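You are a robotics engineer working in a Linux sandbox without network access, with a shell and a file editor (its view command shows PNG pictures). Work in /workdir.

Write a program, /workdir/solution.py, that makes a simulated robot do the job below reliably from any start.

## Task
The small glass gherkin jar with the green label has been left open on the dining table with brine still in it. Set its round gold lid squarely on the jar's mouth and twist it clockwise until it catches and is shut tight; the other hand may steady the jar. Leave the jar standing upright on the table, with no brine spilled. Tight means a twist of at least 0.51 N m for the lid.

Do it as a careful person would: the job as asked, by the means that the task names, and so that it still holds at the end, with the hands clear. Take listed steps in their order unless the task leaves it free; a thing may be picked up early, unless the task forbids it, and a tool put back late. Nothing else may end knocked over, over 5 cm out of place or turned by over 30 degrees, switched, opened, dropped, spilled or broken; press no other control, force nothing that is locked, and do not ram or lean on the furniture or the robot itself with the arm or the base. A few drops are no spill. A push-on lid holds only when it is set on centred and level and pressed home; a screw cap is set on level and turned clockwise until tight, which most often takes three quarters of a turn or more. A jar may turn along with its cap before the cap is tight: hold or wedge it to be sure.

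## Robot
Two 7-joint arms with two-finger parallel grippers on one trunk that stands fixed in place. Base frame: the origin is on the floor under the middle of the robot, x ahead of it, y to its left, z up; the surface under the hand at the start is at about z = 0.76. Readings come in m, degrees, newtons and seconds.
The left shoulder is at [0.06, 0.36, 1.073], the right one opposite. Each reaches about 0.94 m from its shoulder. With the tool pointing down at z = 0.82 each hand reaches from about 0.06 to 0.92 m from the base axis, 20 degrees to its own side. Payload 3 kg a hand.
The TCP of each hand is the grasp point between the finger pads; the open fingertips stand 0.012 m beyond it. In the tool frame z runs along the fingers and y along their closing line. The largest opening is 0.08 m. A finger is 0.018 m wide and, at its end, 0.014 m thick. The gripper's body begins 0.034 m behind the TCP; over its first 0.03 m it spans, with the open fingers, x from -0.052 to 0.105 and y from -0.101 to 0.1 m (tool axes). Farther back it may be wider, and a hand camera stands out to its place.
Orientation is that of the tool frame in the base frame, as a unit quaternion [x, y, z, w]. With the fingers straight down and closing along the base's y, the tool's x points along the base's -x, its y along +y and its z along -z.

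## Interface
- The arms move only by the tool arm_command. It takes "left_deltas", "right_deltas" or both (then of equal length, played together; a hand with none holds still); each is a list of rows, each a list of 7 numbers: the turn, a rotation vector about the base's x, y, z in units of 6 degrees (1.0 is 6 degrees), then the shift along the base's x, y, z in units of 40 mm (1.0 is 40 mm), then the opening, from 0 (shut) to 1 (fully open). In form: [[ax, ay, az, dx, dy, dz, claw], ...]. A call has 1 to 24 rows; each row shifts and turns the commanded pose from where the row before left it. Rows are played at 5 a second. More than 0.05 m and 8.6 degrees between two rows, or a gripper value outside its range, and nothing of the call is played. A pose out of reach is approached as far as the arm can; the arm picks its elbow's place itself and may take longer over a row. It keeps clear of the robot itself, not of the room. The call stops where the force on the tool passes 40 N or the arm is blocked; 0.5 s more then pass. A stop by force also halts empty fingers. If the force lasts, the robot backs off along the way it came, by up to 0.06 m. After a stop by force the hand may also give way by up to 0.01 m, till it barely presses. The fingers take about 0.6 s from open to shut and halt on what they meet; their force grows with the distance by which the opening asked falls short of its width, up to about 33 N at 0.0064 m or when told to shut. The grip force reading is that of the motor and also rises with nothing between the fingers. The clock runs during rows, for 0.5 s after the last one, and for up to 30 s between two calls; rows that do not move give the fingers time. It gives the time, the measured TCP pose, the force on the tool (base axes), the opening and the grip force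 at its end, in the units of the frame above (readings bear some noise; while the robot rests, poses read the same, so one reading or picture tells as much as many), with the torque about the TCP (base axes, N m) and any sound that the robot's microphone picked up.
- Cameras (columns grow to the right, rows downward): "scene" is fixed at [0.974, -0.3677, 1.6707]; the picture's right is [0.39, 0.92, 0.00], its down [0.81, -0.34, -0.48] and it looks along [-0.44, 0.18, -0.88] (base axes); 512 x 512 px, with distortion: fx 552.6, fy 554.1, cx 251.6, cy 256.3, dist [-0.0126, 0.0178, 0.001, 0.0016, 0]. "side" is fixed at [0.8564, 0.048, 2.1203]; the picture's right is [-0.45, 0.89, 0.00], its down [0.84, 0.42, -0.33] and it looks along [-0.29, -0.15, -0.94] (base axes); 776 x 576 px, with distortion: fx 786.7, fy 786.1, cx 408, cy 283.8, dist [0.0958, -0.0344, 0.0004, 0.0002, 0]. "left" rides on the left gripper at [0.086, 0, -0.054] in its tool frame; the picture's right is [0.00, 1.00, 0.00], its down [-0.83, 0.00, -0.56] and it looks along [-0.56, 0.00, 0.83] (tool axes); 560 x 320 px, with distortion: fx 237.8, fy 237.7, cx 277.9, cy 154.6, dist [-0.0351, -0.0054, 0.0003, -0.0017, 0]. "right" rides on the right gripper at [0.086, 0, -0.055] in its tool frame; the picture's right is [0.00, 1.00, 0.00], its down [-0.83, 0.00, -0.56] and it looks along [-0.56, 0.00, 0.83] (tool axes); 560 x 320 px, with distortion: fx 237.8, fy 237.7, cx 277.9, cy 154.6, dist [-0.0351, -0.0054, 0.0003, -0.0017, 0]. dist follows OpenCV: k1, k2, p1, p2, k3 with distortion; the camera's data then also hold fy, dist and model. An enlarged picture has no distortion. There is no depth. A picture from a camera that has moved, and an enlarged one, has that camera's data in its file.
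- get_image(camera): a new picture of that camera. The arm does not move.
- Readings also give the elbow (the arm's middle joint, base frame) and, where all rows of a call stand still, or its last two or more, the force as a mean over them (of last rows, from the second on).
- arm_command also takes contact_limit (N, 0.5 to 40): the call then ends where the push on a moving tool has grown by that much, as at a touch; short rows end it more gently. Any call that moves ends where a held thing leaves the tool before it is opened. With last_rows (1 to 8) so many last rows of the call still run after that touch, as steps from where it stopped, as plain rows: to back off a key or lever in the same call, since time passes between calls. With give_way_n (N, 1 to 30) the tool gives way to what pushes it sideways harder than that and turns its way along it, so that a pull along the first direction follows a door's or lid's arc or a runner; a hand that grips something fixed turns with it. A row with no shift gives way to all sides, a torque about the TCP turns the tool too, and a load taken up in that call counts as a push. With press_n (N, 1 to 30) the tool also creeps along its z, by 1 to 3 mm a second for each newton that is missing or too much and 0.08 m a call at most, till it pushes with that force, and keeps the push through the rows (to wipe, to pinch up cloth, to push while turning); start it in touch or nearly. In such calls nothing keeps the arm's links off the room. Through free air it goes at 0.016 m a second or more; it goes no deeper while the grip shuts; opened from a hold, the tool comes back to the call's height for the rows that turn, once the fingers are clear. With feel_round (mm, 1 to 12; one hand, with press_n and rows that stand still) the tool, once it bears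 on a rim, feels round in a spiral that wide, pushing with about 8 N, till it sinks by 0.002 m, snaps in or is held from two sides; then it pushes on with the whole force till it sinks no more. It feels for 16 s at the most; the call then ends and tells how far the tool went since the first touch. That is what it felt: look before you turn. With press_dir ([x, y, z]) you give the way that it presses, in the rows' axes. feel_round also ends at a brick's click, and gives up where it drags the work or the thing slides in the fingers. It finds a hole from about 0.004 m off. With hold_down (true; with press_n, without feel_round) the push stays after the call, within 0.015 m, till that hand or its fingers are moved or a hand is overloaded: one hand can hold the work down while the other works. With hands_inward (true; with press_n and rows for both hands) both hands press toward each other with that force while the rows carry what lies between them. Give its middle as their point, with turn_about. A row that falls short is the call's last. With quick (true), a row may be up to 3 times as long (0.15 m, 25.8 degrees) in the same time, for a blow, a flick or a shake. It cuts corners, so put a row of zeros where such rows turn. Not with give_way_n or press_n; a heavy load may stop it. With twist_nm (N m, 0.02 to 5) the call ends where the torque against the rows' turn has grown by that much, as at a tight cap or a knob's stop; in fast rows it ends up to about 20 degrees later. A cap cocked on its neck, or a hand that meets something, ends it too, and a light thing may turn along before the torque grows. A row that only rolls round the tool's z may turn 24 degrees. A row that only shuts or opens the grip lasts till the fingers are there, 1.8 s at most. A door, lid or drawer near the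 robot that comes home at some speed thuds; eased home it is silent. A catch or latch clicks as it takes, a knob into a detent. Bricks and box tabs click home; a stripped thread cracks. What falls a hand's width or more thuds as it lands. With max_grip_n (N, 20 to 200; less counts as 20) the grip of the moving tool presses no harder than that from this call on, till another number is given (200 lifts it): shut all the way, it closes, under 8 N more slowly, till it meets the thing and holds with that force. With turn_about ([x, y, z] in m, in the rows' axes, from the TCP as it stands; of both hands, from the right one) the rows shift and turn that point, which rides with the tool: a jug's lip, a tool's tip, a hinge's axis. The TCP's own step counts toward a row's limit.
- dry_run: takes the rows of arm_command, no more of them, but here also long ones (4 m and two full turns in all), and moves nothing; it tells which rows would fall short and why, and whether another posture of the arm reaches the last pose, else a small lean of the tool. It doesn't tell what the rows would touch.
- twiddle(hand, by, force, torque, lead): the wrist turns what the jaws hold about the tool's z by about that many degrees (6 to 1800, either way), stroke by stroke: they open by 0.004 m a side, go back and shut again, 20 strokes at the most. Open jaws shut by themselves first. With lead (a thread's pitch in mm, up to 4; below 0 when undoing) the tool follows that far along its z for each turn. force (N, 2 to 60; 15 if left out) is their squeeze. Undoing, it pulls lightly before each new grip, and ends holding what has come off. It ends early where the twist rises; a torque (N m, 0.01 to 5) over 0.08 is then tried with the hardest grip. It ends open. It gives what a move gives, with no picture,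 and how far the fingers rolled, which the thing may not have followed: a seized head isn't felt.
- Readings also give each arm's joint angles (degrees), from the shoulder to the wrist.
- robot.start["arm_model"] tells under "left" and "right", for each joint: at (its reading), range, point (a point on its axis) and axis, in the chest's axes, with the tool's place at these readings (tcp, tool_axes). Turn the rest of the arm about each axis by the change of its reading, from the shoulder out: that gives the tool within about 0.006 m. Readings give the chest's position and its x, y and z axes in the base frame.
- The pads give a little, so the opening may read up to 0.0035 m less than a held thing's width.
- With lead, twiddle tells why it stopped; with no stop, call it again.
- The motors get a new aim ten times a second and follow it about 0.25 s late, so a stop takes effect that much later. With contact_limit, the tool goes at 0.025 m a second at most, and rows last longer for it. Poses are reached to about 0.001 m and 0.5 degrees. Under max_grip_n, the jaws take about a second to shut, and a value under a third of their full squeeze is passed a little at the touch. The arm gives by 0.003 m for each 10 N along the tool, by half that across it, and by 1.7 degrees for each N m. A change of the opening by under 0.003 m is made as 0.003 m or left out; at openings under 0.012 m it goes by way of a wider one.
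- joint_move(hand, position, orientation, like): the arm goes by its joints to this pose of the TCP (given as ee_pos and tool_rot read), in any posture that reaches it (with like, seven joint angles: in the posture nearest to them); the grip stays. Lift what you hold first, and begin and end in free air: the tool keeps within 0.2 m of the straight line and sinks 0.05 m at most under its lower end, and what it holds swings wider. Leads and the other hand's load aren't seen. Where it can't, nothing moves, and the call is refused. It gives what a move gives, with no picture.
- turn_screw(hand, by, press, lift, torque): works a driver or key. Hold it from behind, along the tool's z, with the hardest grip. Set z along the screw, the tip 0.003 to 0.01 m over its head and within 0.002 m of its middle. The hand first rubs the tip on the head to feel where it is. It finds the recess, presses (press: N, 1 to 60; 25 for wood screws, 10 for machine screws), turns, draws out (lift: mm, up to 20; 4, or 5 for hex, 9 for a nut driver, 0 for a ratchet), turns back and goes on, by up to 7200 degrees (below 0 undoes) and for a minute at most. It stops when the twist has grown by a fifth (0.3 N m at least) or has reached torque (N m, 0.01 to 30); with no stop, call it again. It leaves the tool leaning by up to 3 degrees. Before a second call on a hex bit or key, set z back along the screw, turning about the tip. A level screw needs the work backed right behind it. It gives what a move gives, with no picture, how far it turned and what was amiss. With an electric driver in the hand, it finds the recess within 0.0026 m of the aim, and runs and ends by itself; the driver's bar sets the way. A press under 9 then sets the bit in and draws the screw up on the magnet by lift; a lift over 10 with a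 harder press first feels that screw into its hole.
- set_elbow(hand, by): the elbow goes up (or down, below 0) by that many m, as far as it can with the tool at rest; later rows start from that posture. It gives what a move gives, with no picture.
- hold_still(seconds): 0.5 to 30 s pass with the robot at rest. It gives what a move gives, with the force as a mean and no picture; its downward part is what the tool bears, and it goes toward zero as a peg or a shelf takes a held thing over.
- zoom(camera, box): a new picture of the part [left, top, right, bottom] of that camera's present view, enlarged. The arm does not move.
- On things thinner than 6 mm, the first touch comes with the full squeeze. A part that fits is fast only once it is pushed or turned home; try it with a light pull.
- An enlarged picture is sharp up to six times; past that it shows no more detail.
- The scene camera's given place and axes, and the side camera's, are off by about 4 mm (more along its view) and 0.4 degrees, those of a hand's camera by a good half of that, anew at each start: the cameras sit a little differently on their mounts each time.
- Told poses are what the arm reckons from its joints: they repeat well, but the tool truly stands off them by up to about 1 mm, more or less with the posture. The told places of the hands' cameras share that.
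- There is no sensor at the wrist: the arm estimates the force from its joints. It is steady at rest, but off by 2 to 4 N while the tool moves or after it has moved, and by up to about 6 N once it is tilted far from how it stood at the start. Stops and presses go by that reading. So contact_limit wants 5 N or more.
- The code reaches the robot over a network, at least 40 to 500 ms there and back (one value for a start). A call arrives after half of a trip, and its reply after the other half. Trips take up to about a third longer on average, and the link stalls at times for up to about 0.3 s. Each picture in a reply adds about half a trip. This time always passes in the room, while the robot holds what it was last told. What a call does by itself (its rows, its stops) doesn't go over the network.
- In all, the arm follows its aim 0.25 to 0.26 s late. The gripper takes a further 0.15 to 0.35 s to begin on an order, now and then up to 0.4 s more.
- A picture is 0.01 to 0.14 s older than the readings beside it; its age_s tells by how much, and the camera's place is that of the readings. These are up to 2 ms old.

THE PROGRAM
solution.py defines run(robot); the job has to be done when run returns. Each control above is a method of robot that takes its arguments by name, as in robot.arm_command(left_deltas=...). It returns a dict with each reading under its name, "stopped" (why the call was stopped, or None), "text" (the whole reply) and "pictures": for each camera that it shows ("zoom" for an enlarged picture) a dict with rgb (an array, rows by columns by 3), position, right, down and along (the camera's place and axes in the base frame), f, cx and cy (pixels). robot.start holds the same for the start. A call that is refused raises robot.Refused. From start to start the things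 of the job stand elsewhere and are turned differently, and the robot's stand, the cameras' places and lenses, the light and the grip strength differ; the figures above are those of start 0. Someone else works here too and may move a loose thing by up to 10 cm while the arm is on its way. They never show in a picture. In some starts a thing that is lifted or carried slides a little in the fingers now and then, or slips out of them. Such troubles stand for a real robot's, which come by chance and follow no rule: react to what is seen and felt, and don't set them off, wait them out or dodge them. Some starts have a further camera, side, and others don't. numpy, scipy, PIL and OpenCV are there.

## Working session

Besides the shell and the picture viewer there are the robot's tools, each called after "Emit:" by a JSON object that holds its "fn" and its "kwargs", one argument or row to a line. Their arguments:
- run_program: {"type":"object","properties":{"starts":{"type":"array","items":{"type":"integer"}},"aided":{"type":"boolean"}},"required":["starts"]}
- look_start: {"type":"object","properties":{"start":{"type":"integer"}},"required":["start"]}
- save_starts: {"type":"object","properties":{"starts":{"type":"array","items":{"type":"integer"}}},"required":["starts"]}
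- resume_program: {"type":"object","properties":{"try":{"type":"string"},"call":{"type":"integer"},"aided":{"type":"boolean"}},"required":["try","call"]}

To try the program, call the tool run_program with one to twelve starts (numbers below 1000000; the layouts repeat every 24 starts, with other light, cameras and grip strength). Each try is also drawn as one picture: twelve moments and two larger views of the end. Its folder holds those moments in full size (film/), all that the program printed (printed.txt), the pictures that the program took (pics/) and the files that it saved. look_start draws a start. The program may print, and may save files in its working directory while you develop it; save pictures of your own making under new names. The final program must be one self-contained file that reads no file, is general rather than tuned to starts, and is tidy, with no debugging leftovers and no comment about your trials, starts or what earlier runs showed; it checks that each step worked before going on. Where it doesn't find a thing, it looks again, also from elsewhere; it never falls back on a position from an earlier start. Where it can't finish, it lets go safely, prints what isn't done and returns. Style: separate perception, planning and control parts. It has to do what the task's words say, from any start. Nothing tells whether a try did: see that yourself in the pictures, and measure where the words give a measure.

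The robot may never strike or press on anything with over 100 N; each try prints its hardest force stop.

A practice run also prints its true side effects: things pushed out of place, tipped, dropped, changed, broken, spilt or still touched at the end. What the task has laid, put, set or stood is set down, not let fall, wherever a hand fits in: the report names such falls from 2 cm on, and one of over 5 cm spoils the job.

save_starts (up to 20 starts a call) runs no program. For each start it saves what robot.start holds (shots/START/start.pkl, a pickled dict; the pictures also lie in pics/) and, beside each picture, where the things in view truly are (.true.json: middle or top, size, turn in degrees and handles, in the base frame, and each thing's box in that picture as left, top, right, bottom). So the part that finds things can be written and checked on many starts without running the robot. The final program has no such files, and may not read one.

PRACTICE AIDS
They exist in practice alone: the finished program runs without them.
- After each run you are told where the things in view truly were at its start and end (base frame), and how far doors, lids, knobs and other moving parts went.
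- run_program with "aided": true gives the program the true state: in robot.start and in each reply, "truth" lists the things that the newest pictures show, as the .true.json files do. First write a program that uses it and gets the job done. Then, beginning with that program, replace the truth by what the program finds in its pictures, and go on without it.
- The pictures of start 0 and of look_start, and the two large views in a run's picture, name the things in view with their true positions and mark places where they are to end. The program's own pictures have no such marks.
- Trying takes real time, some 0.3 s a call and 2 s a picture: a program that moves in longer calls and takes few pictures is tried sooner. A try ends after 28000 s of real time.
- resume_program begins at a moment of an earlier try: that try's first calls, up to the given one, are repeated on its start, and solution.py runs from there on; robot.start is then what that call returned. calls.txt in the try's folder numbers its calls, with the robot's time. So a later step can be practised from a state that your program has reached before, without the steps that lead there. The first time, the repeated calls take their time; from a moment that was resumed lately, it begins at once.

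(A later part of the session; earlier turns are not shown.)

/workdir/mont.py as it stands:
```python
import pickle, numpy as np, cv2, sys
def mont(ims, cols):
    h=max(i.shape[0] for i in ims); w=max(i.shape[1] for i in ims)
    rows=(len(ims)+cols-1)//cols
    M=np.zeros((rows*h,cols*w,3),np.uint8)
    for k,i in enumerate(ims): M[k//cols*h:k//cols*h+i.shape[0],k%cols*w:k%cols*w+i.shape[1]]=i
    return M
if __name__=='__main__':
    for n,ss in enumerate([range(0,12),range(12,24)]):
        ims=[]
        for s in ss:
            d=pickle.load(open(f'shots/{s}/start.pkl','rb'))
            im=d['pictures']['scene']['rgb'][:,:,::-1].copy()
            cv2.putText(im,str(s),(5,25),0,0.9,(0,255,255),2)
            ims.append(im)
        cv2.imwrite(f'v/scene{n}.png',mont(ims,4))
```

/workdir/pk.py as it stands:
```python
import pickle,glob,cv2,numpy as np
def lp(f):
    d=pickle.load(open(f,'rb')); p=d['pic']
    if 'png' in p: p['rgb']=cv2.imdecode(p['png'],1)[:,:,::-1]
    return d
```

```bash
cd /workdir && sed -n 421,800p solution.py
```

```text
    The mount's error turns with the hand, so views at different turns tell the two apart.
    """
    rows, values = [np.c_[np.zeros((3, 2)), np.diag([0.45, 0.45, 0.22])]], [np.zeros(3)]
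    for view, point in sightings:
        weights = np.linalg.inv(view.sight_axes(point)).T
        rows.append(weights @ np.c_[np.eye(3)[:, :2], view.axes.T])
        values.append(weights @ (point - z * UP))
    solution = np.linalg.lstsq(np.vstack(rows), np.concatenate(values), rcond=None)[0]
    return at(solution, z), solution[2:]


def find_neck(view, guess):
    """The collar's middle from close by, in the axes of the holding hand's camera; None if it is not there."""
    middle = find_collar(view, guess)
    if middle is None:
        return None
    middle, _, share = fit_outline(view, collar_outline(view, middle), middle, 0.001, view.sight_axes(middle))
    return view.axes @ (middle - view.origin) if share > 0.75 else None


def find_fitting(view, neck, top_z):
    """How the lid lies to the neck, when its top is expected at `top_z`; None if it is not there."""
    middle = view.origin + neck @ view.axes
    middle, _, _ = fit_outline(view, collar_outline(view, middle)[:, :40], middle, 0.001, np.eye(3)[:2])

    def fit_from(top):
        return fit_outline(view, lid_outline(view, top), top, 0.003, view.sight_axes(top), tipping=True)

    expected = middle + (top_z - COLLAR_Z) * UP
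    fits = [fit_from(expected)]
    if fits[0][2] < 0.93:
        fits += [fit_from(search(view, lid_edge_evidence, expected + rise * UP)[0]) for rise in (-0.005, 0.0, 0.005)]
    top, slopes, share = max(fits, key=lambda fit: fit[2])
    if share < 0.85:
        return None
    return Fitting((top - middle)[:2], COLLAR_Z + (top - middle)[2], np.degrees(np.arctan(np.linalg.norm(slopes))))


def open_jar_place(views, grid, jar_like):
    """Of the most jar-like places, the one where the views agree on a collar; None if they do not."""
    found = []
    for _ in range(3):
        place, likeness = grid.peak(jar_like)
        jar_like = jar_like * (np.linalg.norm(grid.xy - place, axis=-1) > 0.07)
        patch = Grid.around(place, 0.05, 0.002)
        places = patch.points(COLLAR_Z)
        rings = np.array([collar_evidence(view, places.reshape(-1, 3)).reshape(places.shape[:2]) for view in views])
        agreed = ndimage.maximum_filter(rings, (1, 7, 7)).sum(axis=0)
        place, evidence = patch.peak(0.8 * agreed + 0.2 * rings.sum(axis=0))
        found.append((evidence + 0.3 * likeness, evidence, place))
    _, evidence, place = max(found, key=lambda candidate: candidate[0])
    return place if evidence > 0.3 + 0.13 * len(views) else None


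def read_scene(views):
    """The table, the jar and the lid from several views; None unless all are plain to see."""
    grid = Grid((0.2, -0.75), (1.25, 0.65), 0.003)

    def lid_at(z):
        evidence = np.array([lid_evidence(view, grid, z) for view in views])
        return grid.peak(evidence.sum(axis=0) - 0.5 * evidence.max(axis=0))

    (lying, on_table), (raised, on_jar) = (lid_at(top_z - LID_HEIGHT / 2) for top_z in (LYING_TOP_Z, SHUT_TOP_Z))
    if max(on_table, on_jar) < 0.9:
        return None
    if on_jar > on_table:
        return Scene(Table(views, grid), raised, raised, lid_on_jar=True)
    jar = open_jar_place(views, grid, sum(jar_evidence(view, grid) for view in views))
    return None if jar is None else Scene(Table(views, grid), jar, lying, lid_on_jar=False)


# ---------------------------------------------------------------- planning

SHOULDERS = {"left": np.array([0.06, 0.36]), "right": np.array([0.06, -0.36])}
HOLD_HEADING = 80.0                   # the way the steadying hand points
BEST_JAR_SPOT = np.array([0.60, -0.03])
BEST_LID_SPOT = np.array([0.56, 0.16])
UPRIGHT_REACH = 0.745                 # from a shoulder, with the fingers straight down
HAND_ROOM = 0.165                     # round the jar, for a hand at table level
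PASSING_ROOM = 0.08                   # between the lid and a jar that is carried past it


def spots_near(xy):
    """Places round `xy`, the nearest first."""
    spots = Grid.around(xy, 0.2, 0.01).xy.reshape(-1, 2)
    return spots[np.argsort(np.linalg.norm(spots - xy, axis=1))]


def nearer_side(*places):
    return min(SHOULDERS, key=lambda side: max(apart(SHOULDERS[side], place) for place in places))


def jar_in_reach(jar, table, margin):
    """Whether one hand can hold the jar there while the other works above it."""
    return (0.53 <= jar[0] <= 0.70 and -0.13 <= jar[1] <= 0.10
            and apart(jar, SHOULDERS["left"]) <= UPRIGHT_REACH
            and table.margin(jar) >= margin and table.wall(jar)[0] >= 0.46)


def lid_in_reach(lid, jar):
    """Whether the left hand gets at the lid while the right one holds the jar."""
    return (apart(lid, jar) >= 0.12 and (lid - jar) @ heading(HOLD_HEADING)[:2] >= 0.065
            and 0.3 <= apart(lid, SHOULDERS["left"]) <= UPRIGHT_REACH)


def passes(start, end, lid):
    way = end - start
    nearest = start + way * np.clip((lid - start) @ way / max(way @ way, 1e-9), 0, 1)
    return apart(nearest, lid) >= min(PASSING_ROOM, apart(start, lid) - 0.002)


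def next_errand(scene):
    """What has to be shifted first, "jar", "lid" or None, and where to."""
    table, jar, lid = scene.table, scene.jar, scene.lid
    if jar_in_reach(jar, table, 0.04) and (scene.lid_on_jar or lid_in_reach(lid, jar)):
        return None, None
    slack = 0.012 * heading(HOLD_HEADING)[:2]
    for spot in spots_near(BEST_JAR_SPOT):
        if all(jar_in_reach(spot + miss, table, 0.065) for miss in (slack, -slack)) and (
                scene.lid_on_jar or (lid_in_reach(lid, spot + slack) and passes(jar, spot, lid))):
            return "jar", spot
    if apart(jar, lid) < HAND_ROOM:
        for spot in spots_near((jar + BEST_JAR_SPOT) / 2):
            if apart(spot, lid) >= HAND_ROOM + 0.02 and table.margin(spot) >= 0.07 and passes(jar, spot, lid):
                return "jar", spot
    return "lid", spot_for_lid(jar, table)


def spot_for_lid(jar, table):
    """A place to lay the lid where a hand has room beside the jar."""
    for spot in spots_near(BEST_LID_SPOT):
        if apart(spot, jar) >= HAND_ROOM + 0.02 and table.margin(spot) >= 0.07:
            return spot
    raise Setback("there is no room on the table")


def resting_spot(home, table):
    """Where to put the jar back: its own place, but a little off an edge or wall."""
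    return max(spots_near(home)[:9], key=lambda spot: min(table.margin(spot), 0.09) - 0.1 * apart(spot, home))


def camera_heading(side, xy, wish):
    """The heading nearest to `wish` that the wrist allows a downward hand's camera there."""
    back = bearing(SHOULDERS[side] - xy) % 360.0
    low, high = back - 105.0, min(back + 150.0, 340.0)
    middle = (low + high) / 2
    return float(np.clip(middle + wrap(wish - middle), low, high))


def neck_grasp(side, start, end, table):
    """Turn of the hand that carries the jar, and the posture that this calls for, if any."""
    room, towards = min(table.wall(start), table.wall(end))
    if side == "right" and room < 0.2:
        return pointing(towards + 20.0, 38.0), POSTURES["by the wall"]
    outer = max(start, end, key=lambda place: apart(place, BEST_JAR_SPOT))
    return pointing(bearing(SHOULDERS[side] - outer), 115.0), None


POSTURES = {"left parked": [-10, -38, -5, 151, -3, 67, -14],
            "right parked": [-7, -28, 20, 144, 10, 62, 6],
            "holding": [15, 23, -9, 129, 106, 85, 27],
            "by the wall": [20, 12, -12, 130, -70, 52, -48]}
PARKING = {"left": np.array([0.39, 0.47, 1.09]), "right": np.array([0.45, -0.26, 1.08])}
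LOOKOUTS = {"left": np.array([0.6, 0.14, 1.1]), "right": np.array([0.62, -0.08, 1.1])}


# ----------------------------------------------------------------- control

class Rig:
    """The robot with its latest readings."""

    def __init__(self, robot):
        self.robot = robot
        self.readings = dict(robot.start)
        self.mount_errors = {camera: np.zeros(3) for camera in robot.start["pictures"]}

    def call(self, control, **arguments):
        try:
            reply = getattr(self.robot, control)(**arguments)
        except self.robot.Refused as refusal:
            raise Setback(f"{control} was refused: {refusal}") from refusal
        self.readings.update(reply)
        return reply

    def look(self, camera):
        return View(self.call("get_image", camera=camera)["pictures"][camera], self.mount_errors[camera])


class Arm:
    """One arm: straight moves that are checked, and the gripper."""

    def __init__(self, rig, side):
        self.rig, self.side = rig, side
        self.claw = 1.0

    def read(self, name):
        return np.array(self.rig.readings[f"{self.side}_{name}"], float)

    @property
    def position(self):
        return self.read("ee_pos")

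    @property
    def turn(self):
        return Rotation.from_quat(self.read("tool_rot"))

    @property
    def loaded(self):
        return self.claw == 0 and self.read("grip_width") > 0.045

    def look(self):
        return self.rig.look(self.side)

    def play(self, count=1, shift=(0, 0, 0), spin=(0, 0, 0), **options):
        """Shift and spin the tool by so much, in `count` equal rows; why it stopped, or None."""
        row = [float(value) for value in (*np.divide(spin, 6.0 * count), *np.divide(shift, 0.04 * count), self.claw)]
        for done in range(0, count, 24):
            rows = {f"{self.side}_deltas": [row] * min(24, count - done)}
            stopped = self.rig.call("arm_command", **rows, **options)["stopped"]
            if stopped:
                return stopped
        return None

    def head_for(self, position, turn=None, step=0.03, **options):
        shift = position - self.position
        spin = np.zeros(3) if turn is None else (turn * self.turn.inv()).as_rotvec(degrees=True)
        count = int(np.ceil(max(np.linalg.norm(shift) / step, np.linalg.norm(spin) / 7.0, 1)))
        return self.play(count, shift, spin, **options)

    def go(self, position, turn=None, step=0.03, exact=False, **options):
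        """Move in a straight line; a setback unless the tool arrives."""
        stopped = self.head_for(position, turn, step, **options)
        if exact and not stopped and np.linalg.norm(position - self.position) > 0.0007:
            stopped = self.head_for(position, turn, step)
        self.check_load(stopped)
        if stopped or np.linalg.norm(position - self.position) > 0.008:
            raise Setback(f"the {self.side} hand did not arrive: {stopped or 'out of reach'}")

    def lower_until_touch(self, lowest_z):
        self.head_for(at(self.position, lowest_z), step=0.002, contact_limit=6)

    def swing(self, position, turn, posture):
        """Move by the joints into another posture."""
        stopped = self.rig.call("joint_move", hand=self.side, position=position.tolist(),
                                orientation=turn.as_quat().tolist(), like=posture)["stopped"]
        if stopped:
            raise Setback(f"the {self.side} arm did not arrive: {stopped}")

    def check_load(self, stopped=None):
        if self.claw == 0 and (not self.loaded or "left the tool" in (stopped or "")):
            raise Slip(f"the {self.side} hand lost its hold")

    def grip(self, width):
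        """Shut the fingers; a setback unless they meet something that wide."""
        self.claw = 0.0
        self.play()
        if abs(self.read("grip_width") - width) > 0.005:
            self.release()
            raise Setback(f"the {self.side} hand missed its grip")

    def release(self):
        self.claw = 1.0
        self.play()

    def back_out(self, distance):
        self.go(self.position - distance * self.turn.apply(UP), step=0.02)

    def park(self):
        """Out of the other arm's way, looking over the table."""
        goal = PARKING[self.side]
        if np.linalg.norm(goal - self.position) < 0.01:
            return
        if self.position[2] < 0.96:
            self.head_for(at(self.position, 0.97))
        self.swing(goal, pointing(180.0, 90.0), POSTURES[f"{self.side} parked"])


# --------------------------------------------------------------------- job

NECK_WIDTH = 0.056
CARRY_LIFT = 0.023        # so low that a jar which slips lands upright
HOLD_Z = TABLE_Z + 0.061
HOLD_SHORT = 0.005        # keeps the holding hand's camera clear of the twisting hand
GRIP_OVER_TOP = 0.0015    # height of the TCP over the top of a lid that it grips
LID_TRAVEL_Z = RIM_Z + 0.04
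THREAD_PITCH = 0.004
STROKE = 66.0
STROKE_START = HOLD_HEADING + 42.0
AIMED_TWIST = 0.85        # N m; the margin over the 0.51 asked for covers the reading's error
LEAST_TWIST = 0.7         # will do where the fingers slide before that
ROUNDS = 24


class Job:
    def __init__(self, robot):
        self.rig = Rig(robot)
        self.arms = {side: Arm(self.rig, side) for side in ("left", "right")}
        self.twister, self.holder = self.arms["left"], self.arms["right"]
        self.home = None      # where the jar stood, while it is away from there
        self.neck = None      # the jar's neck as the holding hand sees it
        self.turned = 0.0     # how far the lid has been screwed on
        self.tight = False
        self.misled = False   # whether the last survey proved wrong

    def do(self):
        """Shut the jar and put it back; returns what is left undone."""
        self.persist(self.shut_jar)
        self.persist(self.return_jar)
        for arm in self.arms.values():
            with suppress(Setback):
                arm.park()
        return [what for what, undone in (("the lid is not on tight", not self.tight),
                                          ("the jar is not back in its place", self.home is not None)) if undone]

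    def persist(self, step):
        """Repeat a step, each time from a fresh look, till it is through or keeps failing."""
        setbacks = Counter()
        for _ in range(ROUNDS):
            try:
                if step():
                    return
            except Setback as setback:
                print(f"Setback: {setback}.")
                self.misled = isinstance(setback, Unseen)
                setbacks[type(setback)] += 1
                if setbacks[type(setback)] > setback.patience:
                    return

    # Looking

    def survey(self):
        """Read the scene with the hands out of the way, and from elsewhere too if in doubt."""
        for arm in self.arms.values():
            arm.park()
        views = [self.rig.look(camera) for camera in self.rig.mount_errors]
        scene = None if self.misled else read_scene(views)
        if scene is None:
            for side, place in LOOKOUTS.items():
                self.arms[side].go(place)
                views.append(self.arms[side].look())
                self.arms[side].park()
            scene = read_scene(views)
        if scene is None:
            raise Unseen("the jar and its lid are not both in sight")
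        self.misled = False
        return scene

    def locate(self, arm, find, guess, turn, distance, roll):
        """A thing's exact place, from two looks with the hand rolled in between."""
        sightings, point = [], guess
        for angle, tolerance in ((roll, 0.045), (0.0, 0.02)):
            arm.go(at(point, guess[2]) - distance * turn.apply(UP), turn * Rotation.from_euler("z", -angle, True))
            view = arm.look()
            point = self.sight(view, find, at(point, guess[2]), tolerance)
            sightings.append((view, point))
        point, mount_error = triangulate(sightings, guess[2])
        self.rig.mount_errors[arm.side] += mount_error
        return point

    @staticmethod
    def sight(view, find, expected, tolerance):
        point = find(view, expected)
        if point is None or apart(point, expected) > tolerance:
            raise Unseen("a thing is not where it was seen before")
        return point

    def close_in(self, arm, find, point, goal, turn, halts):
        """Slide the open hand to `goal`, checking at every halt that the thing is still at `point`."""
        along = turn.apply(UP)
        try:
            arm.go(goal - halts[0] * along, turn, step=0.02)
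            for halt in [*halts[1:], 0.0]:
                self.sight(arm.look(), find, point, 0.01)
                arm.go(goal - halt * along, turn, step=0.005, exact=halt == 0, contact_limit=8)
        except Setback:
            arm.head_for(goal - halts[0] * along, step=0.02)
            raise

    def jar_mark(self, scene):
        """What to know the jar by: a finder, and the point that it should find."""
```

```bash
cd /workdir && sed -n 801,1300p solution.py
```

```text
        if scene.lid_on_jar:
            return find_lid, at(scene.jar, self.lid_top_z)
        return find_collar, at(scene.jar, COLLAR_Z)

    @property
    def lid_top_z(self):
        return max(SEATED_TOP_Z - self.turned / 360 * THREAD_PITCH, SHUT_TOP_Z)

    def fitting(self, top_z):
        fitting = find_fitting(self.holder.look(), self.neck, top_z)
        if fitting is None:
            raise Setback("the lid is not to be seen over the jar's mouth")
        return fitting

    # Shifting things

    def carry_jar(self, scene, spot):
        """Lift the jar by its neck or lid, carry it low and stand it at `spot`."""
        arm = self.arms[nearer_side(scene.jar, spot)]
        turn, posture = neck_grasp(arm.side, scene.jar, spot, scene.table)
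        width, grip_z = (2 * LID_RADIUS, SHUT_TOP_Z - 0.004) if scene.lid_on_jar else (NECK_WIDTH, RIM_Z - 0.002)
        find, mark = self.jar_mark(scene)
        if posture:
            arm.swing(at(mark, grip_z + 0.05) - 0.11 * turn.apply(UP), turn, posture)
        mark = self.locate(arm, find, mark, turn, 0.12, 100.0)
        self.close_in(arm, find, mark, at(mark, grip_z), turn, (0.065, 0.035))
        try:
            arm.grip(width)
            if self.home is None:
                self.home = mark[:2]
            arm.go(at(mark, grip_z + CARRY_LIFT), turn, step=0.004)
            arm.go(at(spot, grip_z + CARRY_LIFT), turn, step=0.008)
        finally:
            if arm.loaded:
                lid_is_loose = scene.lid_on_jar and not self.tight
                arm.lower_until_touch(LYING_TOP_Z if lid_is_loose else grip_z - 0.002)
            arm.release()
            arm.back_out(0.11)

    def take_lid(self, arm, top, wish):
        """Grip the lid from above, with the hand's camera towards `wish` if the wrist allows."""
        towards = camera_heading(arm.side, top[:2], wish)
        turn = pointing(towards, 90.0)
        top = self.locate(arm, find_lid, top, turn, max(0.09, 0.93 - top[2]), 90.0 if towards < 200 else -90.0)
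        self.close_in(arm, find_lid, top, top + GRIP_OVER_TOP * UP, turn, (0.03,))
        arm.grip(2 * LID_RADIUS)

    def lay_lid(self, arm, spot, wish):
        """Put the lid down on the table, if the hand still has it, and let go."""
        try:
            if arm.loaded:
                arm.go(at(arm.position, LID_TRAVEL_Z), step=0.015)
                arm.go(at(spot, LID_TRAVEL_Z), pointing(camera_heading(arm.side, spot, wish), 90.0), step=0.02)
        finally:
            if arm.loaded:
                arm.lower_until_touch(LYING_TOP_Z - 0.001)
            arm.release()

    def carry_lid(self, scene, spot):
        arm = self.arms[nearer_side(scene.lid, spot)]
        self.take_lid(arm, at(scene.lid, LYING_TOP_Z), 180.0)
        self.lay_lid(arm, spot, 180.0)

    def return_jar(self):
        if self.home is not None:
            scene = self.survey()
            if apart(scene.jar, self.home) < 0.035:
                self.home = None
            else:
                self.carry_jar(scene, resting_spot(self.home, scene.table))
        return self.home is None

    # Shutting the jar

    def shut_jar(self):
        scene = self.survey()
        errand, spot = next_errand(scene)
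        if errand == "jar":
            self.carry_jar(scene, spot)
        elif errand == "lid":
            self.carry_lid(scene, spot)
        else:
            with self.jar_held(scene) as jar:
                self.set_lid_on(scene, jar)
                self.screw_tight(jar)
        return self.tight

    @contextmanager
    def jar_held(self, scene):
        """The right hand steadies the jar from the side; yields the jar's place."""
        arm, turn = self.holder, pointing(HOLD_HEADING, 0.0)
        find, mark = self.jar_mark(scene)
        mark = self.locate(arm, find, mark, pointing(240.0, 90.0), 0.11, -90.0)
        arm.park()
        goal = at(mark, HOLD_Z) - HOLD_SHORT * heading(HOLD_HEADING)
        arm.swing(goal - 0.09 * heading(HOLD_HEADING) + 0.14 * UP, turn, POSTURES["holding"])
        self.sight(arm.look(), find, mark, 0.015)
        self.close_in(arm, find, mark, goal, turn, (0.09, 0.055, 0.03))
        try:
            arm.grip(2 * JAR_RADIUS)
            if not scene.lid_on_jar:
                self.neck = find_neck(arm.look(), mark)
            if self.neck is None:
                raise Unseen("the jar's neck is not in front of the hand")
            yield mark[:2]
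        finally:
            with suppress(Setback):
                self.twister.park()
            arm.release()
            arm.back_out(0.09)

    def set_lid_on(self, scene, jar):
        """Get the lid to sit squarely on the neck, and leave it there."""
        arm = self.twister
        if scene.lid_on_jar:
            fitting = self.fitting(self.lid_top_z)
            if fitting.seated:
                return
            self.take_lid(arm, at(jar + fitting.offset, fitting.top_z), HOLD_HEADING)
        else:
            self.take_lid(arm, at(scene.lid, LYING_TOP_Z), bearing(scene.lid - jar))
        self.turned = 0.0
        try:
            arm.go(at(arm.position, LID_TRAVEL_Z), step=0.02)
            arm.go(at(jar, LID_TRAVEL_Z), pointing(HOLD_HEADING, 90.0), step=0.02)
            self.seat_lid(jar)
        except Setback:
            spot = spot_for_lid(jar, scene.table)
            self.lay_lid(arm, spot, bearing(spot - jar))
            raise
        arm.play(shift=0.002 * UP)
        arm.release()
        arm.go(at(arm.position, LID_TRAVEL_Z), step=0.02)

    def seat_lid(self, jar):
        """Centre the gripped lid over the mouth by eye, and press it onto the neck."""
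        arm, hover_z = self.twister, RIM_Z + LID_HEIGHT + 0.004
        arm.go(at(jar, hover_z + 0.006), step=0.005, contact_limit=8)
        for _ in range(4):
            fitting = self.fitting(arm.position[2] - GRIP_OVER_TOP)
            if np.linalg.norm(fitting.offset) < 0.0005:
                break
            arm.go(arm.position + at(-fitting.offset, hover_z - fitting.top_z), exact=True)
        arm.lower_until_touch(SHUT_TOP_Z)
        for options in ({}, {"feel_round": 4}):
            arm.play(5, press_n=8, **options)
            if self.fitting(arm.position[2] - GRIP_OVER_TOP).seated:
                return
        raise Setback("the lid does not sit squarely on the neck")

    def screw_tight(self, jar):
        """Turn the lid stroke by stroke, till it resists at once in a fresh grip and is seen to be home."""
        arm, start = self.twister, pointing(STROKE_START, 90.0)
        axis = self.locate(arm, find_lid, at(jar, self.lid_top_z), start, 0.083, -80.0)
        arm.go(at(axis, LID_TRAVEL_Z), step=0.02)
        for _ in range(10):
            arm.go(at(axis, self.lid_top_z + 0.014), start)
            arm.go(at(axis, self.lid_top_z + 0.002), start, step=0.005, exact=True)
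            try:
                swept, twist = self.stroke()
            finally:
                arm.release()
            self.turned += swept
            arm.go(at(axis, self.lid_top_z + 0.014), step=0.01)
            if (twist >= AIMED_TWIST and swept < 15) or (twist >= LEAST_TWIST and self.turned > 450):
                break
        else:
            raise Setback("the lid does not get tight")
        arm.go(at(axis, LID_TRAVEL_Z), step=0.02)
        if not self.fitting(SHUT_TOP_Z).shut:
            raise Setback("the lid resists but is not screwed home")
        self.tight = True

    def stroke(self):
        """Grip the lid and turn it clockwise, in small steps once it resists; returns the angle and twist."""
        arm, slack = self.twister, self.twist()
        arm.grip(2 * LID_RADIUS)
        start, swept, twist, free_run = arm.turn, 0.0, 0.0, True
        for _ in range(30):
            if free_run and swept > 0 and twist < 0.3:
                angle, free_run = STROKE - swept, False
                follow = {"press_n": 6} if self.turned < 100 else {"shift": -UP * angle / 360 * THREAD_PITCH}
                arm.play(int(np.ceil(angle / 4)), spin=-angle * UP, twist_nm=0.5, **follow)
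            elif stopped := arm.play(3, spin=-3.0 * UP):
                raise Setback(f"the twisting hand was stopped: {stopped}")
            arm.check_load()
            self.holder.check_load()
            swept = -(arm.turn * start.inv()).as_rotvec(degrees=True)[2]
            twist = self.twist() - slack
            if swept > STROKE - 2 or twist >= AIMED_TWIST:
                break
        return swept, twist

    def twist(self):
        """The twist between the hands, as both arms feel it."""
        return float(self.twister.read("ft_torque")[2] - self.holder.read("ft_torque")[2]) / 2


def run(robot):
    undone = Job(robot).do()
    print("Not done: " + "; ".join(undone) + "." if undone else "The jar is shut tight and stands in its place.")
```

Emit:
{"fn": "run_program", "kwargs": {
  "starts": [112,113,114,115,116,117,118,119,120,121,122,123]
}}

```text
start 112: the program ran to its end; ended at 217 s after 146 calls; force stops 0; side effects: none; picture: runs/025_start112/film.png
truly, at the start (base frame, m): finished gherkins jar middle [0.775, -0.041, 0.814], turned -143.0 degrees; lid middle [0.643, 0.021, 0.767], turned -45.0 degrees
truly, at the end (base frame, m): finished gherkins jar middle [0.776, -0.039, 0.814], turned -144.0 degrees; lid middle [0.776, -0.039, 0.865], turned 77.0 degrees
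The jar is shut tight and stands in its place.

start 113: the program ran to its end; ended at 265 s after 159 calls; force stops 0; side effects: none; picture: runs/025_start113/film.png
truly, at the start (base frame, m): finished gherkins jar middle [0.655, -0.164, 0.814], turned 15.0 degrees; lid middle [0.643, 0.092, 0.767], turned -45.0 degrees
truly, at the end (base frame, m): finished gherkins jar middle [0.656, -0.153, 0.814], turned 3.0 degrees; lid middle [0.656, -0.153, 0.864], turned 38.0 degrees
The jar is shut tight and stands in its place.

start 114: the program ran to its end; ended at 223 s after 141 calls; force stops 0; side effects: none; picture: runs/025_start114/film.png
truly, at the start (base frame, m): finished gherkins jar middle [0.728, -0.097, 0.814], turned -83.0 degrees; lid middle [0.679, 0.057, 0.767], turned -45.0 degrees
truly, at the end (base frame, m): finished gherkins jar middle [0.73, -0.095, 0.814], turned -86.0 degrees; lid middle [0.73, -0.095, 0.865], turned 79.0 degrees
The jar is shut tight and stands in its place.

start 115: the program ran to its end; ended at 294 s after 201 calls; force stops 0; side effects: finished jar tipped; spilled 61 ml or g; finished jar was pushed out of place; something was spilt; picture: runs/025_start115/film.png
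truly, at the start (base frame, m): finished gherkins jar middle [0.732, -0.179, 0.814], turned 165.0 degrees; lid middle [0.573, 0.092, 0.767], turned -45.0 degrees
truly, at the end (base frame, m): finished gherkins jar middle [0.811, -0.151, 0.796], turned 108.0 degrees
Setback: the right hand lost its hold.
Setback: the jar and its lid are not both in sight.
Setback: the jar and its lid are not both in sight.
Setback: the jar and its lid are not both in sight.
Setback: the jar and its lid are not both in sight.
Setback: the jar and its lid are not both in sight.
Setback: the jar and its lid are not both in sight.
Setback: the jar and its lid are not both in sight.
Setback: the jar and its lid are not both in sight.
Setback: the jar and its lid are not both in sight.
Setback: the jar and its lid are not both in sight.
Setback: the jar and its lid are not both in sight.
Setback: the jar and its lid are not both in sight.
Setback: the jar and its lid are not both in sight.
Setback: the jar and its lid are not both in sight.
Setback: the jar and its lid are not both in sight.
Setback: the jar and its lid are not both in sight.
Setback: the jar and its lid are not both in sight.
Setback: the jar and its lid are not both in sight.
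Not done: the lid is not on tight; the jar is not back in its place.

start 116: the program ran to its end; ended at 283 s after 165 calls; force stops 0; side effects: none; picture: runs/025_start116/film.png
truly, at the start (base frame, m): finished gherkins jar middle [0.792, -0.116, 0.814], turned -27.0 degrees; lid middle [0.47, 0.11, 0.767], turned -90.0 degrees
truly, at the end (base frame, m): finished gherkins jar middle [0.796, -0.114, 0.814], turned -26.0 degrees; lid middle [0.796, -0.114, 0.865], turned -53.0 degrees
Setback: the right hand lost its hold.
The jar is shut tight and stands in its place.

start 117: the program ran to its end; ended at 204 s after 144 calls; force stops 0; side effects: none; picture: runs/025_start117/film.png
truly, at the start (base frame, m): finished gherkins jar middle [0.73, -0.128, 0.814], turned -25.0 degrees; lid middle [0.573, 0.092, 0.767], turned -45.0 degrees
truly, at the end (base frame, m): finished gherkins jar middle [0.729, -0.125, 0.814], turned -20.0 degrees; lid middle [0.729, -0.125, 0.865], turned 26.0 degrees
The jar is shut tight and stands in its place.

start 118: the program ran to its end; ended at 236 s after 143 calls; force stops 0; side effects: none; picture: runs/025_start118/film.png
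truly, at the start (base frame, m): finished gherkins jar middle [0.639, -0.269, 0.814], turned 15.0 degrees; lid middle [0.67, 0.11, 0.767], turned -90.0 degrees
truly, at the end (base frame, m): finished gherkins jar middle [0.64, -0.27, 0.814], turned 16.0 degrees; lid middle [0.64, -0.27, 0.865], turned 27.0 degrees
The jar is shut tight and stands in its place.

start 119: the program ran to its end; ended at 248 s after 170 calls; force stops 0; side effects: none; picture: runs/025_start119/film.png
truly, at the start (base frame, m): finished gherkins jar middle [0.865, 0.055, 0.814], turned -4.0 degrees; lid middle [0.643, 0.021, 0.767], turned -45.0 degrees
truly, at the end (base frame, m): finished gherkins jar middle [0.867, 0.057, 0.814], turned -29.0 degrees
Setback: the left hand lost its hold.
The jar is shut tight and stands in its place.

start 120: the program ran to its end; ended at 240 s after 156 calls; force stops 0; side effects: none; picture: runs/025_start120/film.png
truly, at the start (base frame, m): finished gherkins jar middle [0.641, -0.463, 0.814], turned 37.0 degrees; lid middle [0.57, 0.11, 0.767], turned -90.0 degrees
truly, at the end (base frame, m): finished gherkins jar middle [0.639, -0.455, 0.814], turned 34.0 degrees; lid middle [0.639, -0.455, 0.865], turned -9.0 degrees
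The jar is shut tight and stands in its place.

start 121: the program ran to its end; ended at 250 s after 146 calls; force stops 0; side effects: none; picture: runs/025_start121/film.png
truly, at the start (base frame, m): finished gherkins jar middle [0.626, -0.518, 0.814], turned 127.0 degrees; lid middle [0.47, 0.01, 0.767], turned -90.0 degrees
truly, at the end (base frame, m): finished gherkins jar middle [0.624, -0.509, 0.814], turned 126.0 degrees; lid middle [0.624, -0.509, 0.865], turned -55.0 degrees
The jar is shut tight and stands in its place.

start 122: the program ran to its end; ended at 233 s after 145 calls; force stops 0; side effects: none; picture: runs/025_start122/film.png
truly, at the start (base frame, m): finished gherkins jar middle [0.765, -0.114, 0.814], turned 115.0 degrees; lid middle [0.608, 0.057, 0.767], turned -45.0 degrees
truly, at the end (base frame, m): finished gherkins jar middle [0.767, -0.115, 0.814], turned 119.0 degrees; lid middle [0.767, -0.115, 0.865], turned 59.0 degrees
The jar is shut tight and stands in its place.

start 123: the program ran to its end; ended at 235 s after 140 calls; force stops 0; side effects: none; picture: runs/025_start123/film.png
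truly, at the start (base frame, m): finished gherkins jar middle [0.634, -0.182, 0.814], turned -68.0 degrees; lid middle [0.573, 0.092, 0.767], turned -45.0 degrees
truly, at the end (base frame, m): finished gherkins jar middle [0.636, -0.183, 0.814], turned -69.0 degrees; lid middle [0.636, -0.183, 0.865], turned 27.0 degrees
The jar is shut tight and stands in its place.
```

View /workdir/runs/025_start115/film.png

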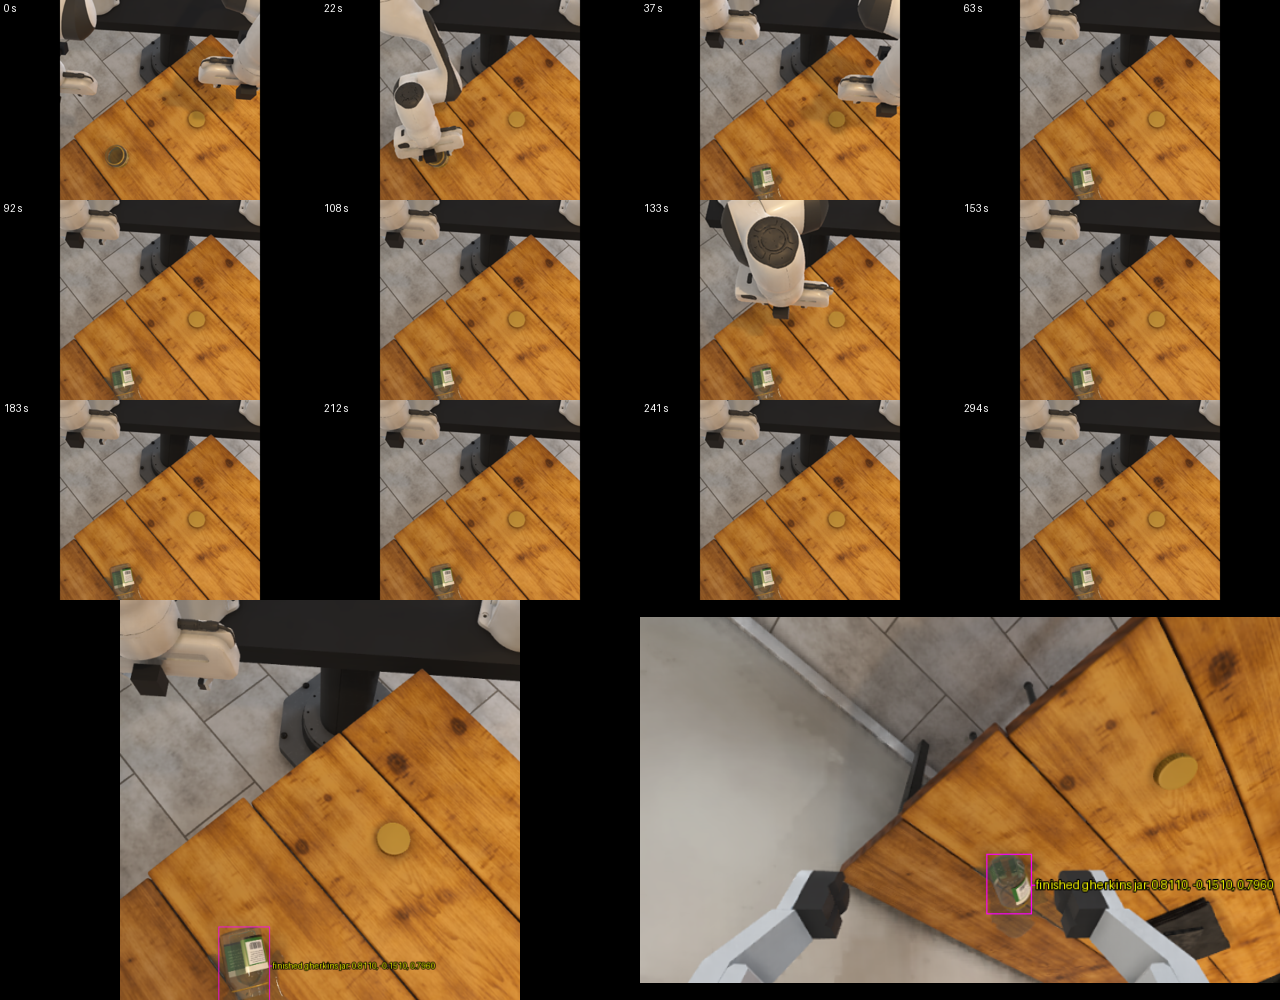

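```bash
cd /workdir && ls runs/025_start115 runs/025_start115/pics | head -60; head -40 runs/025_start115/calls.txt | cut -c1-330
```

```text
runs/025_start115:
calls.txt
film
film.png
pics
printed.txt
solution.py

runs/025_start115/pics:
000_left.json
000_left.png
000_right.json
000_right.png
000_scene.json
000_scene.png
000_side.json
000_side.png
003_scene.json
003_scene.png
004_right.json
004_right.png
005_left.json
005_left.png
006_side.json
006_side.png
009_right.json
009_right.png
011_right.json
011_right.png
014_right.json
014_right.png
016_right.json
016_right.png
026_scene.json
026_scene.png
027_right.json
027_right.png
028_left.json
028_left.png
029_side.json
029_side.png
032_left.json
032_left.png
036_right.json
036_right.png
038_scene.json
038_scene.png
039_right.json
039_right.png
040_left.json
040_left.png
041_side.json
041_side.png
043_left.json
043_left.png
047_right.json
047_right.png
049_scene.json
049_scene.png
050_right.json
1 2.6 s joint_move
2 4.2 s joint_move
3 4.3 s get_image
4 4.5 s get_image
5 4.7 s get_image
6 4.9 s get_image
7 10.8 s arm_command
8 10.9 s get_image
9 14.7 s arm_command
10 14.8 s get_image
11 16.4 s arm_command
12 16.5 s get_image
13 18.4 s arm_command
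14 18.6 s get_image
15 20.9 s arm_command
16 21.7 s arm_command
17 23.5 s arm_command
18 25.4 s arm_command
19 26.8 s arm_command
20 28.6 s arm_command
21 30.6 s joint_move
22 30.8 s get_image
23 31.0 s get_image
24 31.2 s get_image
25 31.4 s get_image
26 37.4 s arm_command
27 37.5 s get_image
28 40.3 s joint_move
29 42.7 s arm_command
30 42.9 s get_image
31 45.1 s joint_move
32 47.7 s get_image
33 47.9 s get_image
34 48.1 s get_image
35 48.3 s get_image
36 52.5 s arm_command
37 52.6 s get_image
38 55.5 s joint_move
39 57.9 s arm_command
40 58.0 s get_image
```

View /workdir/runs/025_start119/film.png

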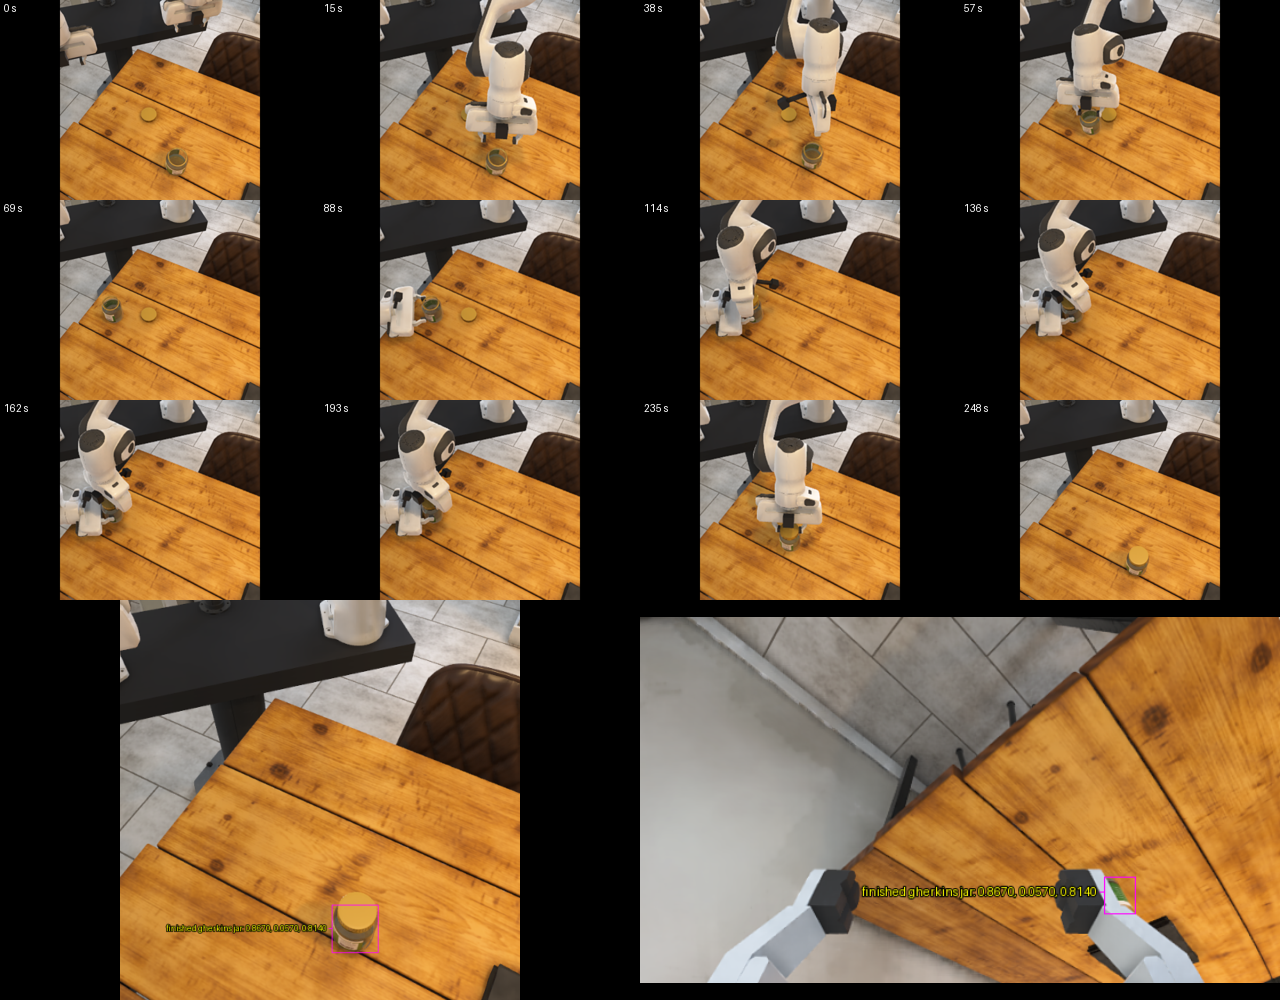

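```bash
cd /workdir && cp solution.py final_v1.py && cat > solution.py <<'EOF'
import numpy as np
def show(tag, r):
    print(tag, r.get("stopped"), "t", r.get("clock"), "pos", r.get("right_ee_pos"), "w", r.get("right_grip_width"), "F", r.get("right_contact_force"), [ (t.get("name"), t.get("middle"), t.get("size")) for t in r.get("truth", [])])
def run(robot):
    print(robot.start["text"])
    show("start", robot.start)
    for i in range(3):
        show("pic", robot.get_image(camera="right"))
        show("pic", robot.get_image(camera="scene"))
        robot.hold_still(seconds=0.5)
EOF
ls runs/025_start115/film
```

```text
00_0s.png
01_22s.png
02_37s.png
03_63s.png
04_92s.png
05_108s.png
06_133s.png
07_153s.png
08_183s.png
09_212s.png
10_241s.png
11_294s.png
```

Emit:
{"fn": "resume_program", "kwargs": {
  "try": "025_start115",
  "call": 18,
  "aided": true
}}

```text
start 115: the program ran to its end; ended at 30 s after 9 calls; force stops 0; side effects: finished jar tipped; spilled 61 ml or g; finished jar was pushed out of place; something was spilt; picture: runs/026_start115/film.png
truly, at the start (base frame, m): finished gherkins jar middle [0.732, -0.179, 0.814], turned 165.0 degrees; lid middle [0.573, 0.092, 0.767], turned -45.0 degrees
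truly, at the end (base frame, m): finished gherkins jar middle [0.811, -0.151, 0.796], turned 108.0 degrees; lid middle [0.573, 0.092, 0.767], turned -45.0 degrees
clock: 25.4
left_ee_pos: [0.3909, 0.4692, 1.0898]
left_tool_rot: [-0.002, 1.0, 0.0, -0.001]
left_contact_force: [-1.3, 0.7, -0.9]
left_ft_torque: [-0.16, -0.16, 0.16]
left_grip_width: 0.0799
left_grip_force: 0.3
left_joint angles: [-11.1, -37.2, -6.5, 150.5, -4.3, 66.6, -14.3]
left_elbow: [-0.0649, 0.3452, 1.3741]
right_ee_pos: [0.7318, -0.1789, 0.8867]
right_tool_rot: [-0.127, 0.969, 0.029, 0.212]
right_contact_force: [-1.0, 1.8, -1.4]
right_ft_torque: [-0.15, -0.23, -0.14]
right_grip_width: 0.0
right_grip_force: 19.1
right_joint angles: [13.1, 31.6, 1.8, 112.1, -2.9, 11.5, 2.2]
right_elbow: [0.2891, -0.3039, 1.2991]
right joints allow a turn about the tool's z of: [160.0, -250.0]
chest position: [0.0001, 0.0002, 1.073]
chest axes: [[1.0, 0.0, -0.0001], [0.0, 1.0, 0.0], [0.0001, 0.0, 1.0]]
stopped in row 6 (right hand): the held thing left the tool; the commanded pose is now the measured one
start stopped in row 6 (right hand): the held thing left the tool; the commanded pose is now the measured one t 25.4 pos [0.7318, -0.1789, 0.8867] w 0.0 F [-1.0, 1.8, -1.4] [('finished gherkins jar', None, [0.072, 0.072, 0.108]), ('lid', None, [0.061, 0.061, 0.014])]
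pic None t None pos None w None F None [('finished gherkins jar', None, [0.072, 0.072, 0.108]), ('lid', None, [0.061, 0.061, 0.014])]
pic None t None pos None w None F None [('finished gherkins jar', None, [0.072, 0.072, 0.108]), ('lid', None, [0.061, 0.061, 0.014])]
pic None t None pos None w None F None [('finished gherkins jar', None, [0.072, 0.072, 0.108]), ('lid', None, [0.061, 0.061, 0.014])]
pic None t None pos None w None F None [('finished gherkins jar', None, [0.072, 0.072, 0.108]), ('lid', None, [0.061, 0.061, 0.014])]
pic None t None pos None w None F None [('finished gherkins jar', None, [0.072, 0.072, 0.108]), ('lid', None, [0.061, 0.061, 0.014])]
pic None t None pos None w None F None [('finished gherkins jar', None, [0.072, 0.072, 0.108]), ('lid', None, [0.061, 0.061, 0.014])]
```

```bash
cd /workdir && ls runs/026_start115/pics runs/026_start115/film; cat v1.py; python3 - <<'EOF'
import cv2, glob, numpy as np
fs=sorted(glob.glob('runs/026_start115/pics/*_right.png'))
print(fs)
ims=[cv2.imread(f) for f in fs][:4]
fs2=sorted(glob.glob('runs/026_start115/pics/*_scene.png'))
print(fs2)
while len(ims)<4: ims.append(ims[0]*0)
cv2.imwrite('m.png', np.vstack([np.hstack(ims[:2]),np.hstack(ims[2:])]))
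EOF
```

```text
runs/026_start115/film:
00_0s.png
01_11s.png
02_11s.png
03_16s.png
04_22s.png
05_22s.png
06_26s.png
07_26s.png
08_27s.png
09_29s.png
10_29s.png
11_30s.png

runs/026_start115/pics:
023_right.json
023_right.png
024_scene.json
024_scene.png
026_right.json
026_right.png
027_scene.json
027_scene.png
029_right.json
029_right.png
030_scene.json
030_scene.png
import sys
from pk import *
from mont import mont
ims=[]
for f in sys.argv[3:]:
    d=lp(f); im=d['pic']['rgb'][:,:,::-1].copy()
    if im.shape[0]>320: im=cv2.resize(im,(int(320*im.shape[1]/im.shape[0]),320),interpolation=cv2.INTER_AREA)
    cv2.putText(im,'/'.join(f.split('/')[-2:])[:-4],(5,15),0,0.5,(0,255,255),1); ims.append(im)
cv2.imwrite(sys.argv[1],mont(ims,int(sys.argv[2])))
['runs/026_start115/pics/023_right.png', 'runs/026_start115/pics/026_right.png', 'runs/026_start115/pics/029_right.png']
['runs/026_start115/pics/024_scene.png', 'runs/026_start115/pics/027_scene.png', 'runs/026_start115/pics/030_scene.png']
```

View /workdir/m.png

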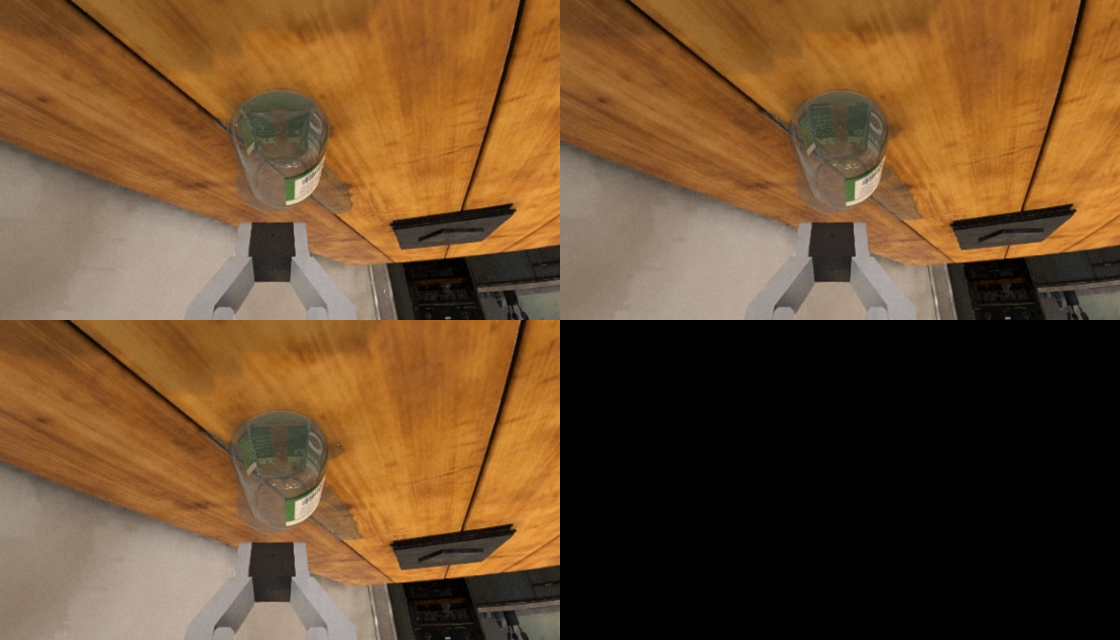

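```bash
cd /workdir && cat > solution.py <<'EOF'
import numpy as np
def show(tag, r):
    t=[t for t in r.get("truth", []) if "jar" in t["name"]]
    print(tag, r.get("stopped"), "t", r.get("clock"), "pos", r.get("right_ee_pos"), "w", r.get("right_grip_width"), "F", r.get("right_contact_force"), t[0] if t else None)
def run(robot):
    show("start", robot.start)
    show("pic", robot.get_image(camera="right"))
    for i in range(10):
        r=robot.arm_command(right_deltas=[[0,0,0,0,0,0.0025/0.04,0]])
        show("lift", r)
        robot.get_image(camera="right")
        if r["right_grip_width"]<0.02: break
    show("pic", robot.get_image(camera="right"))
EOF
```

```text
(no output)
```

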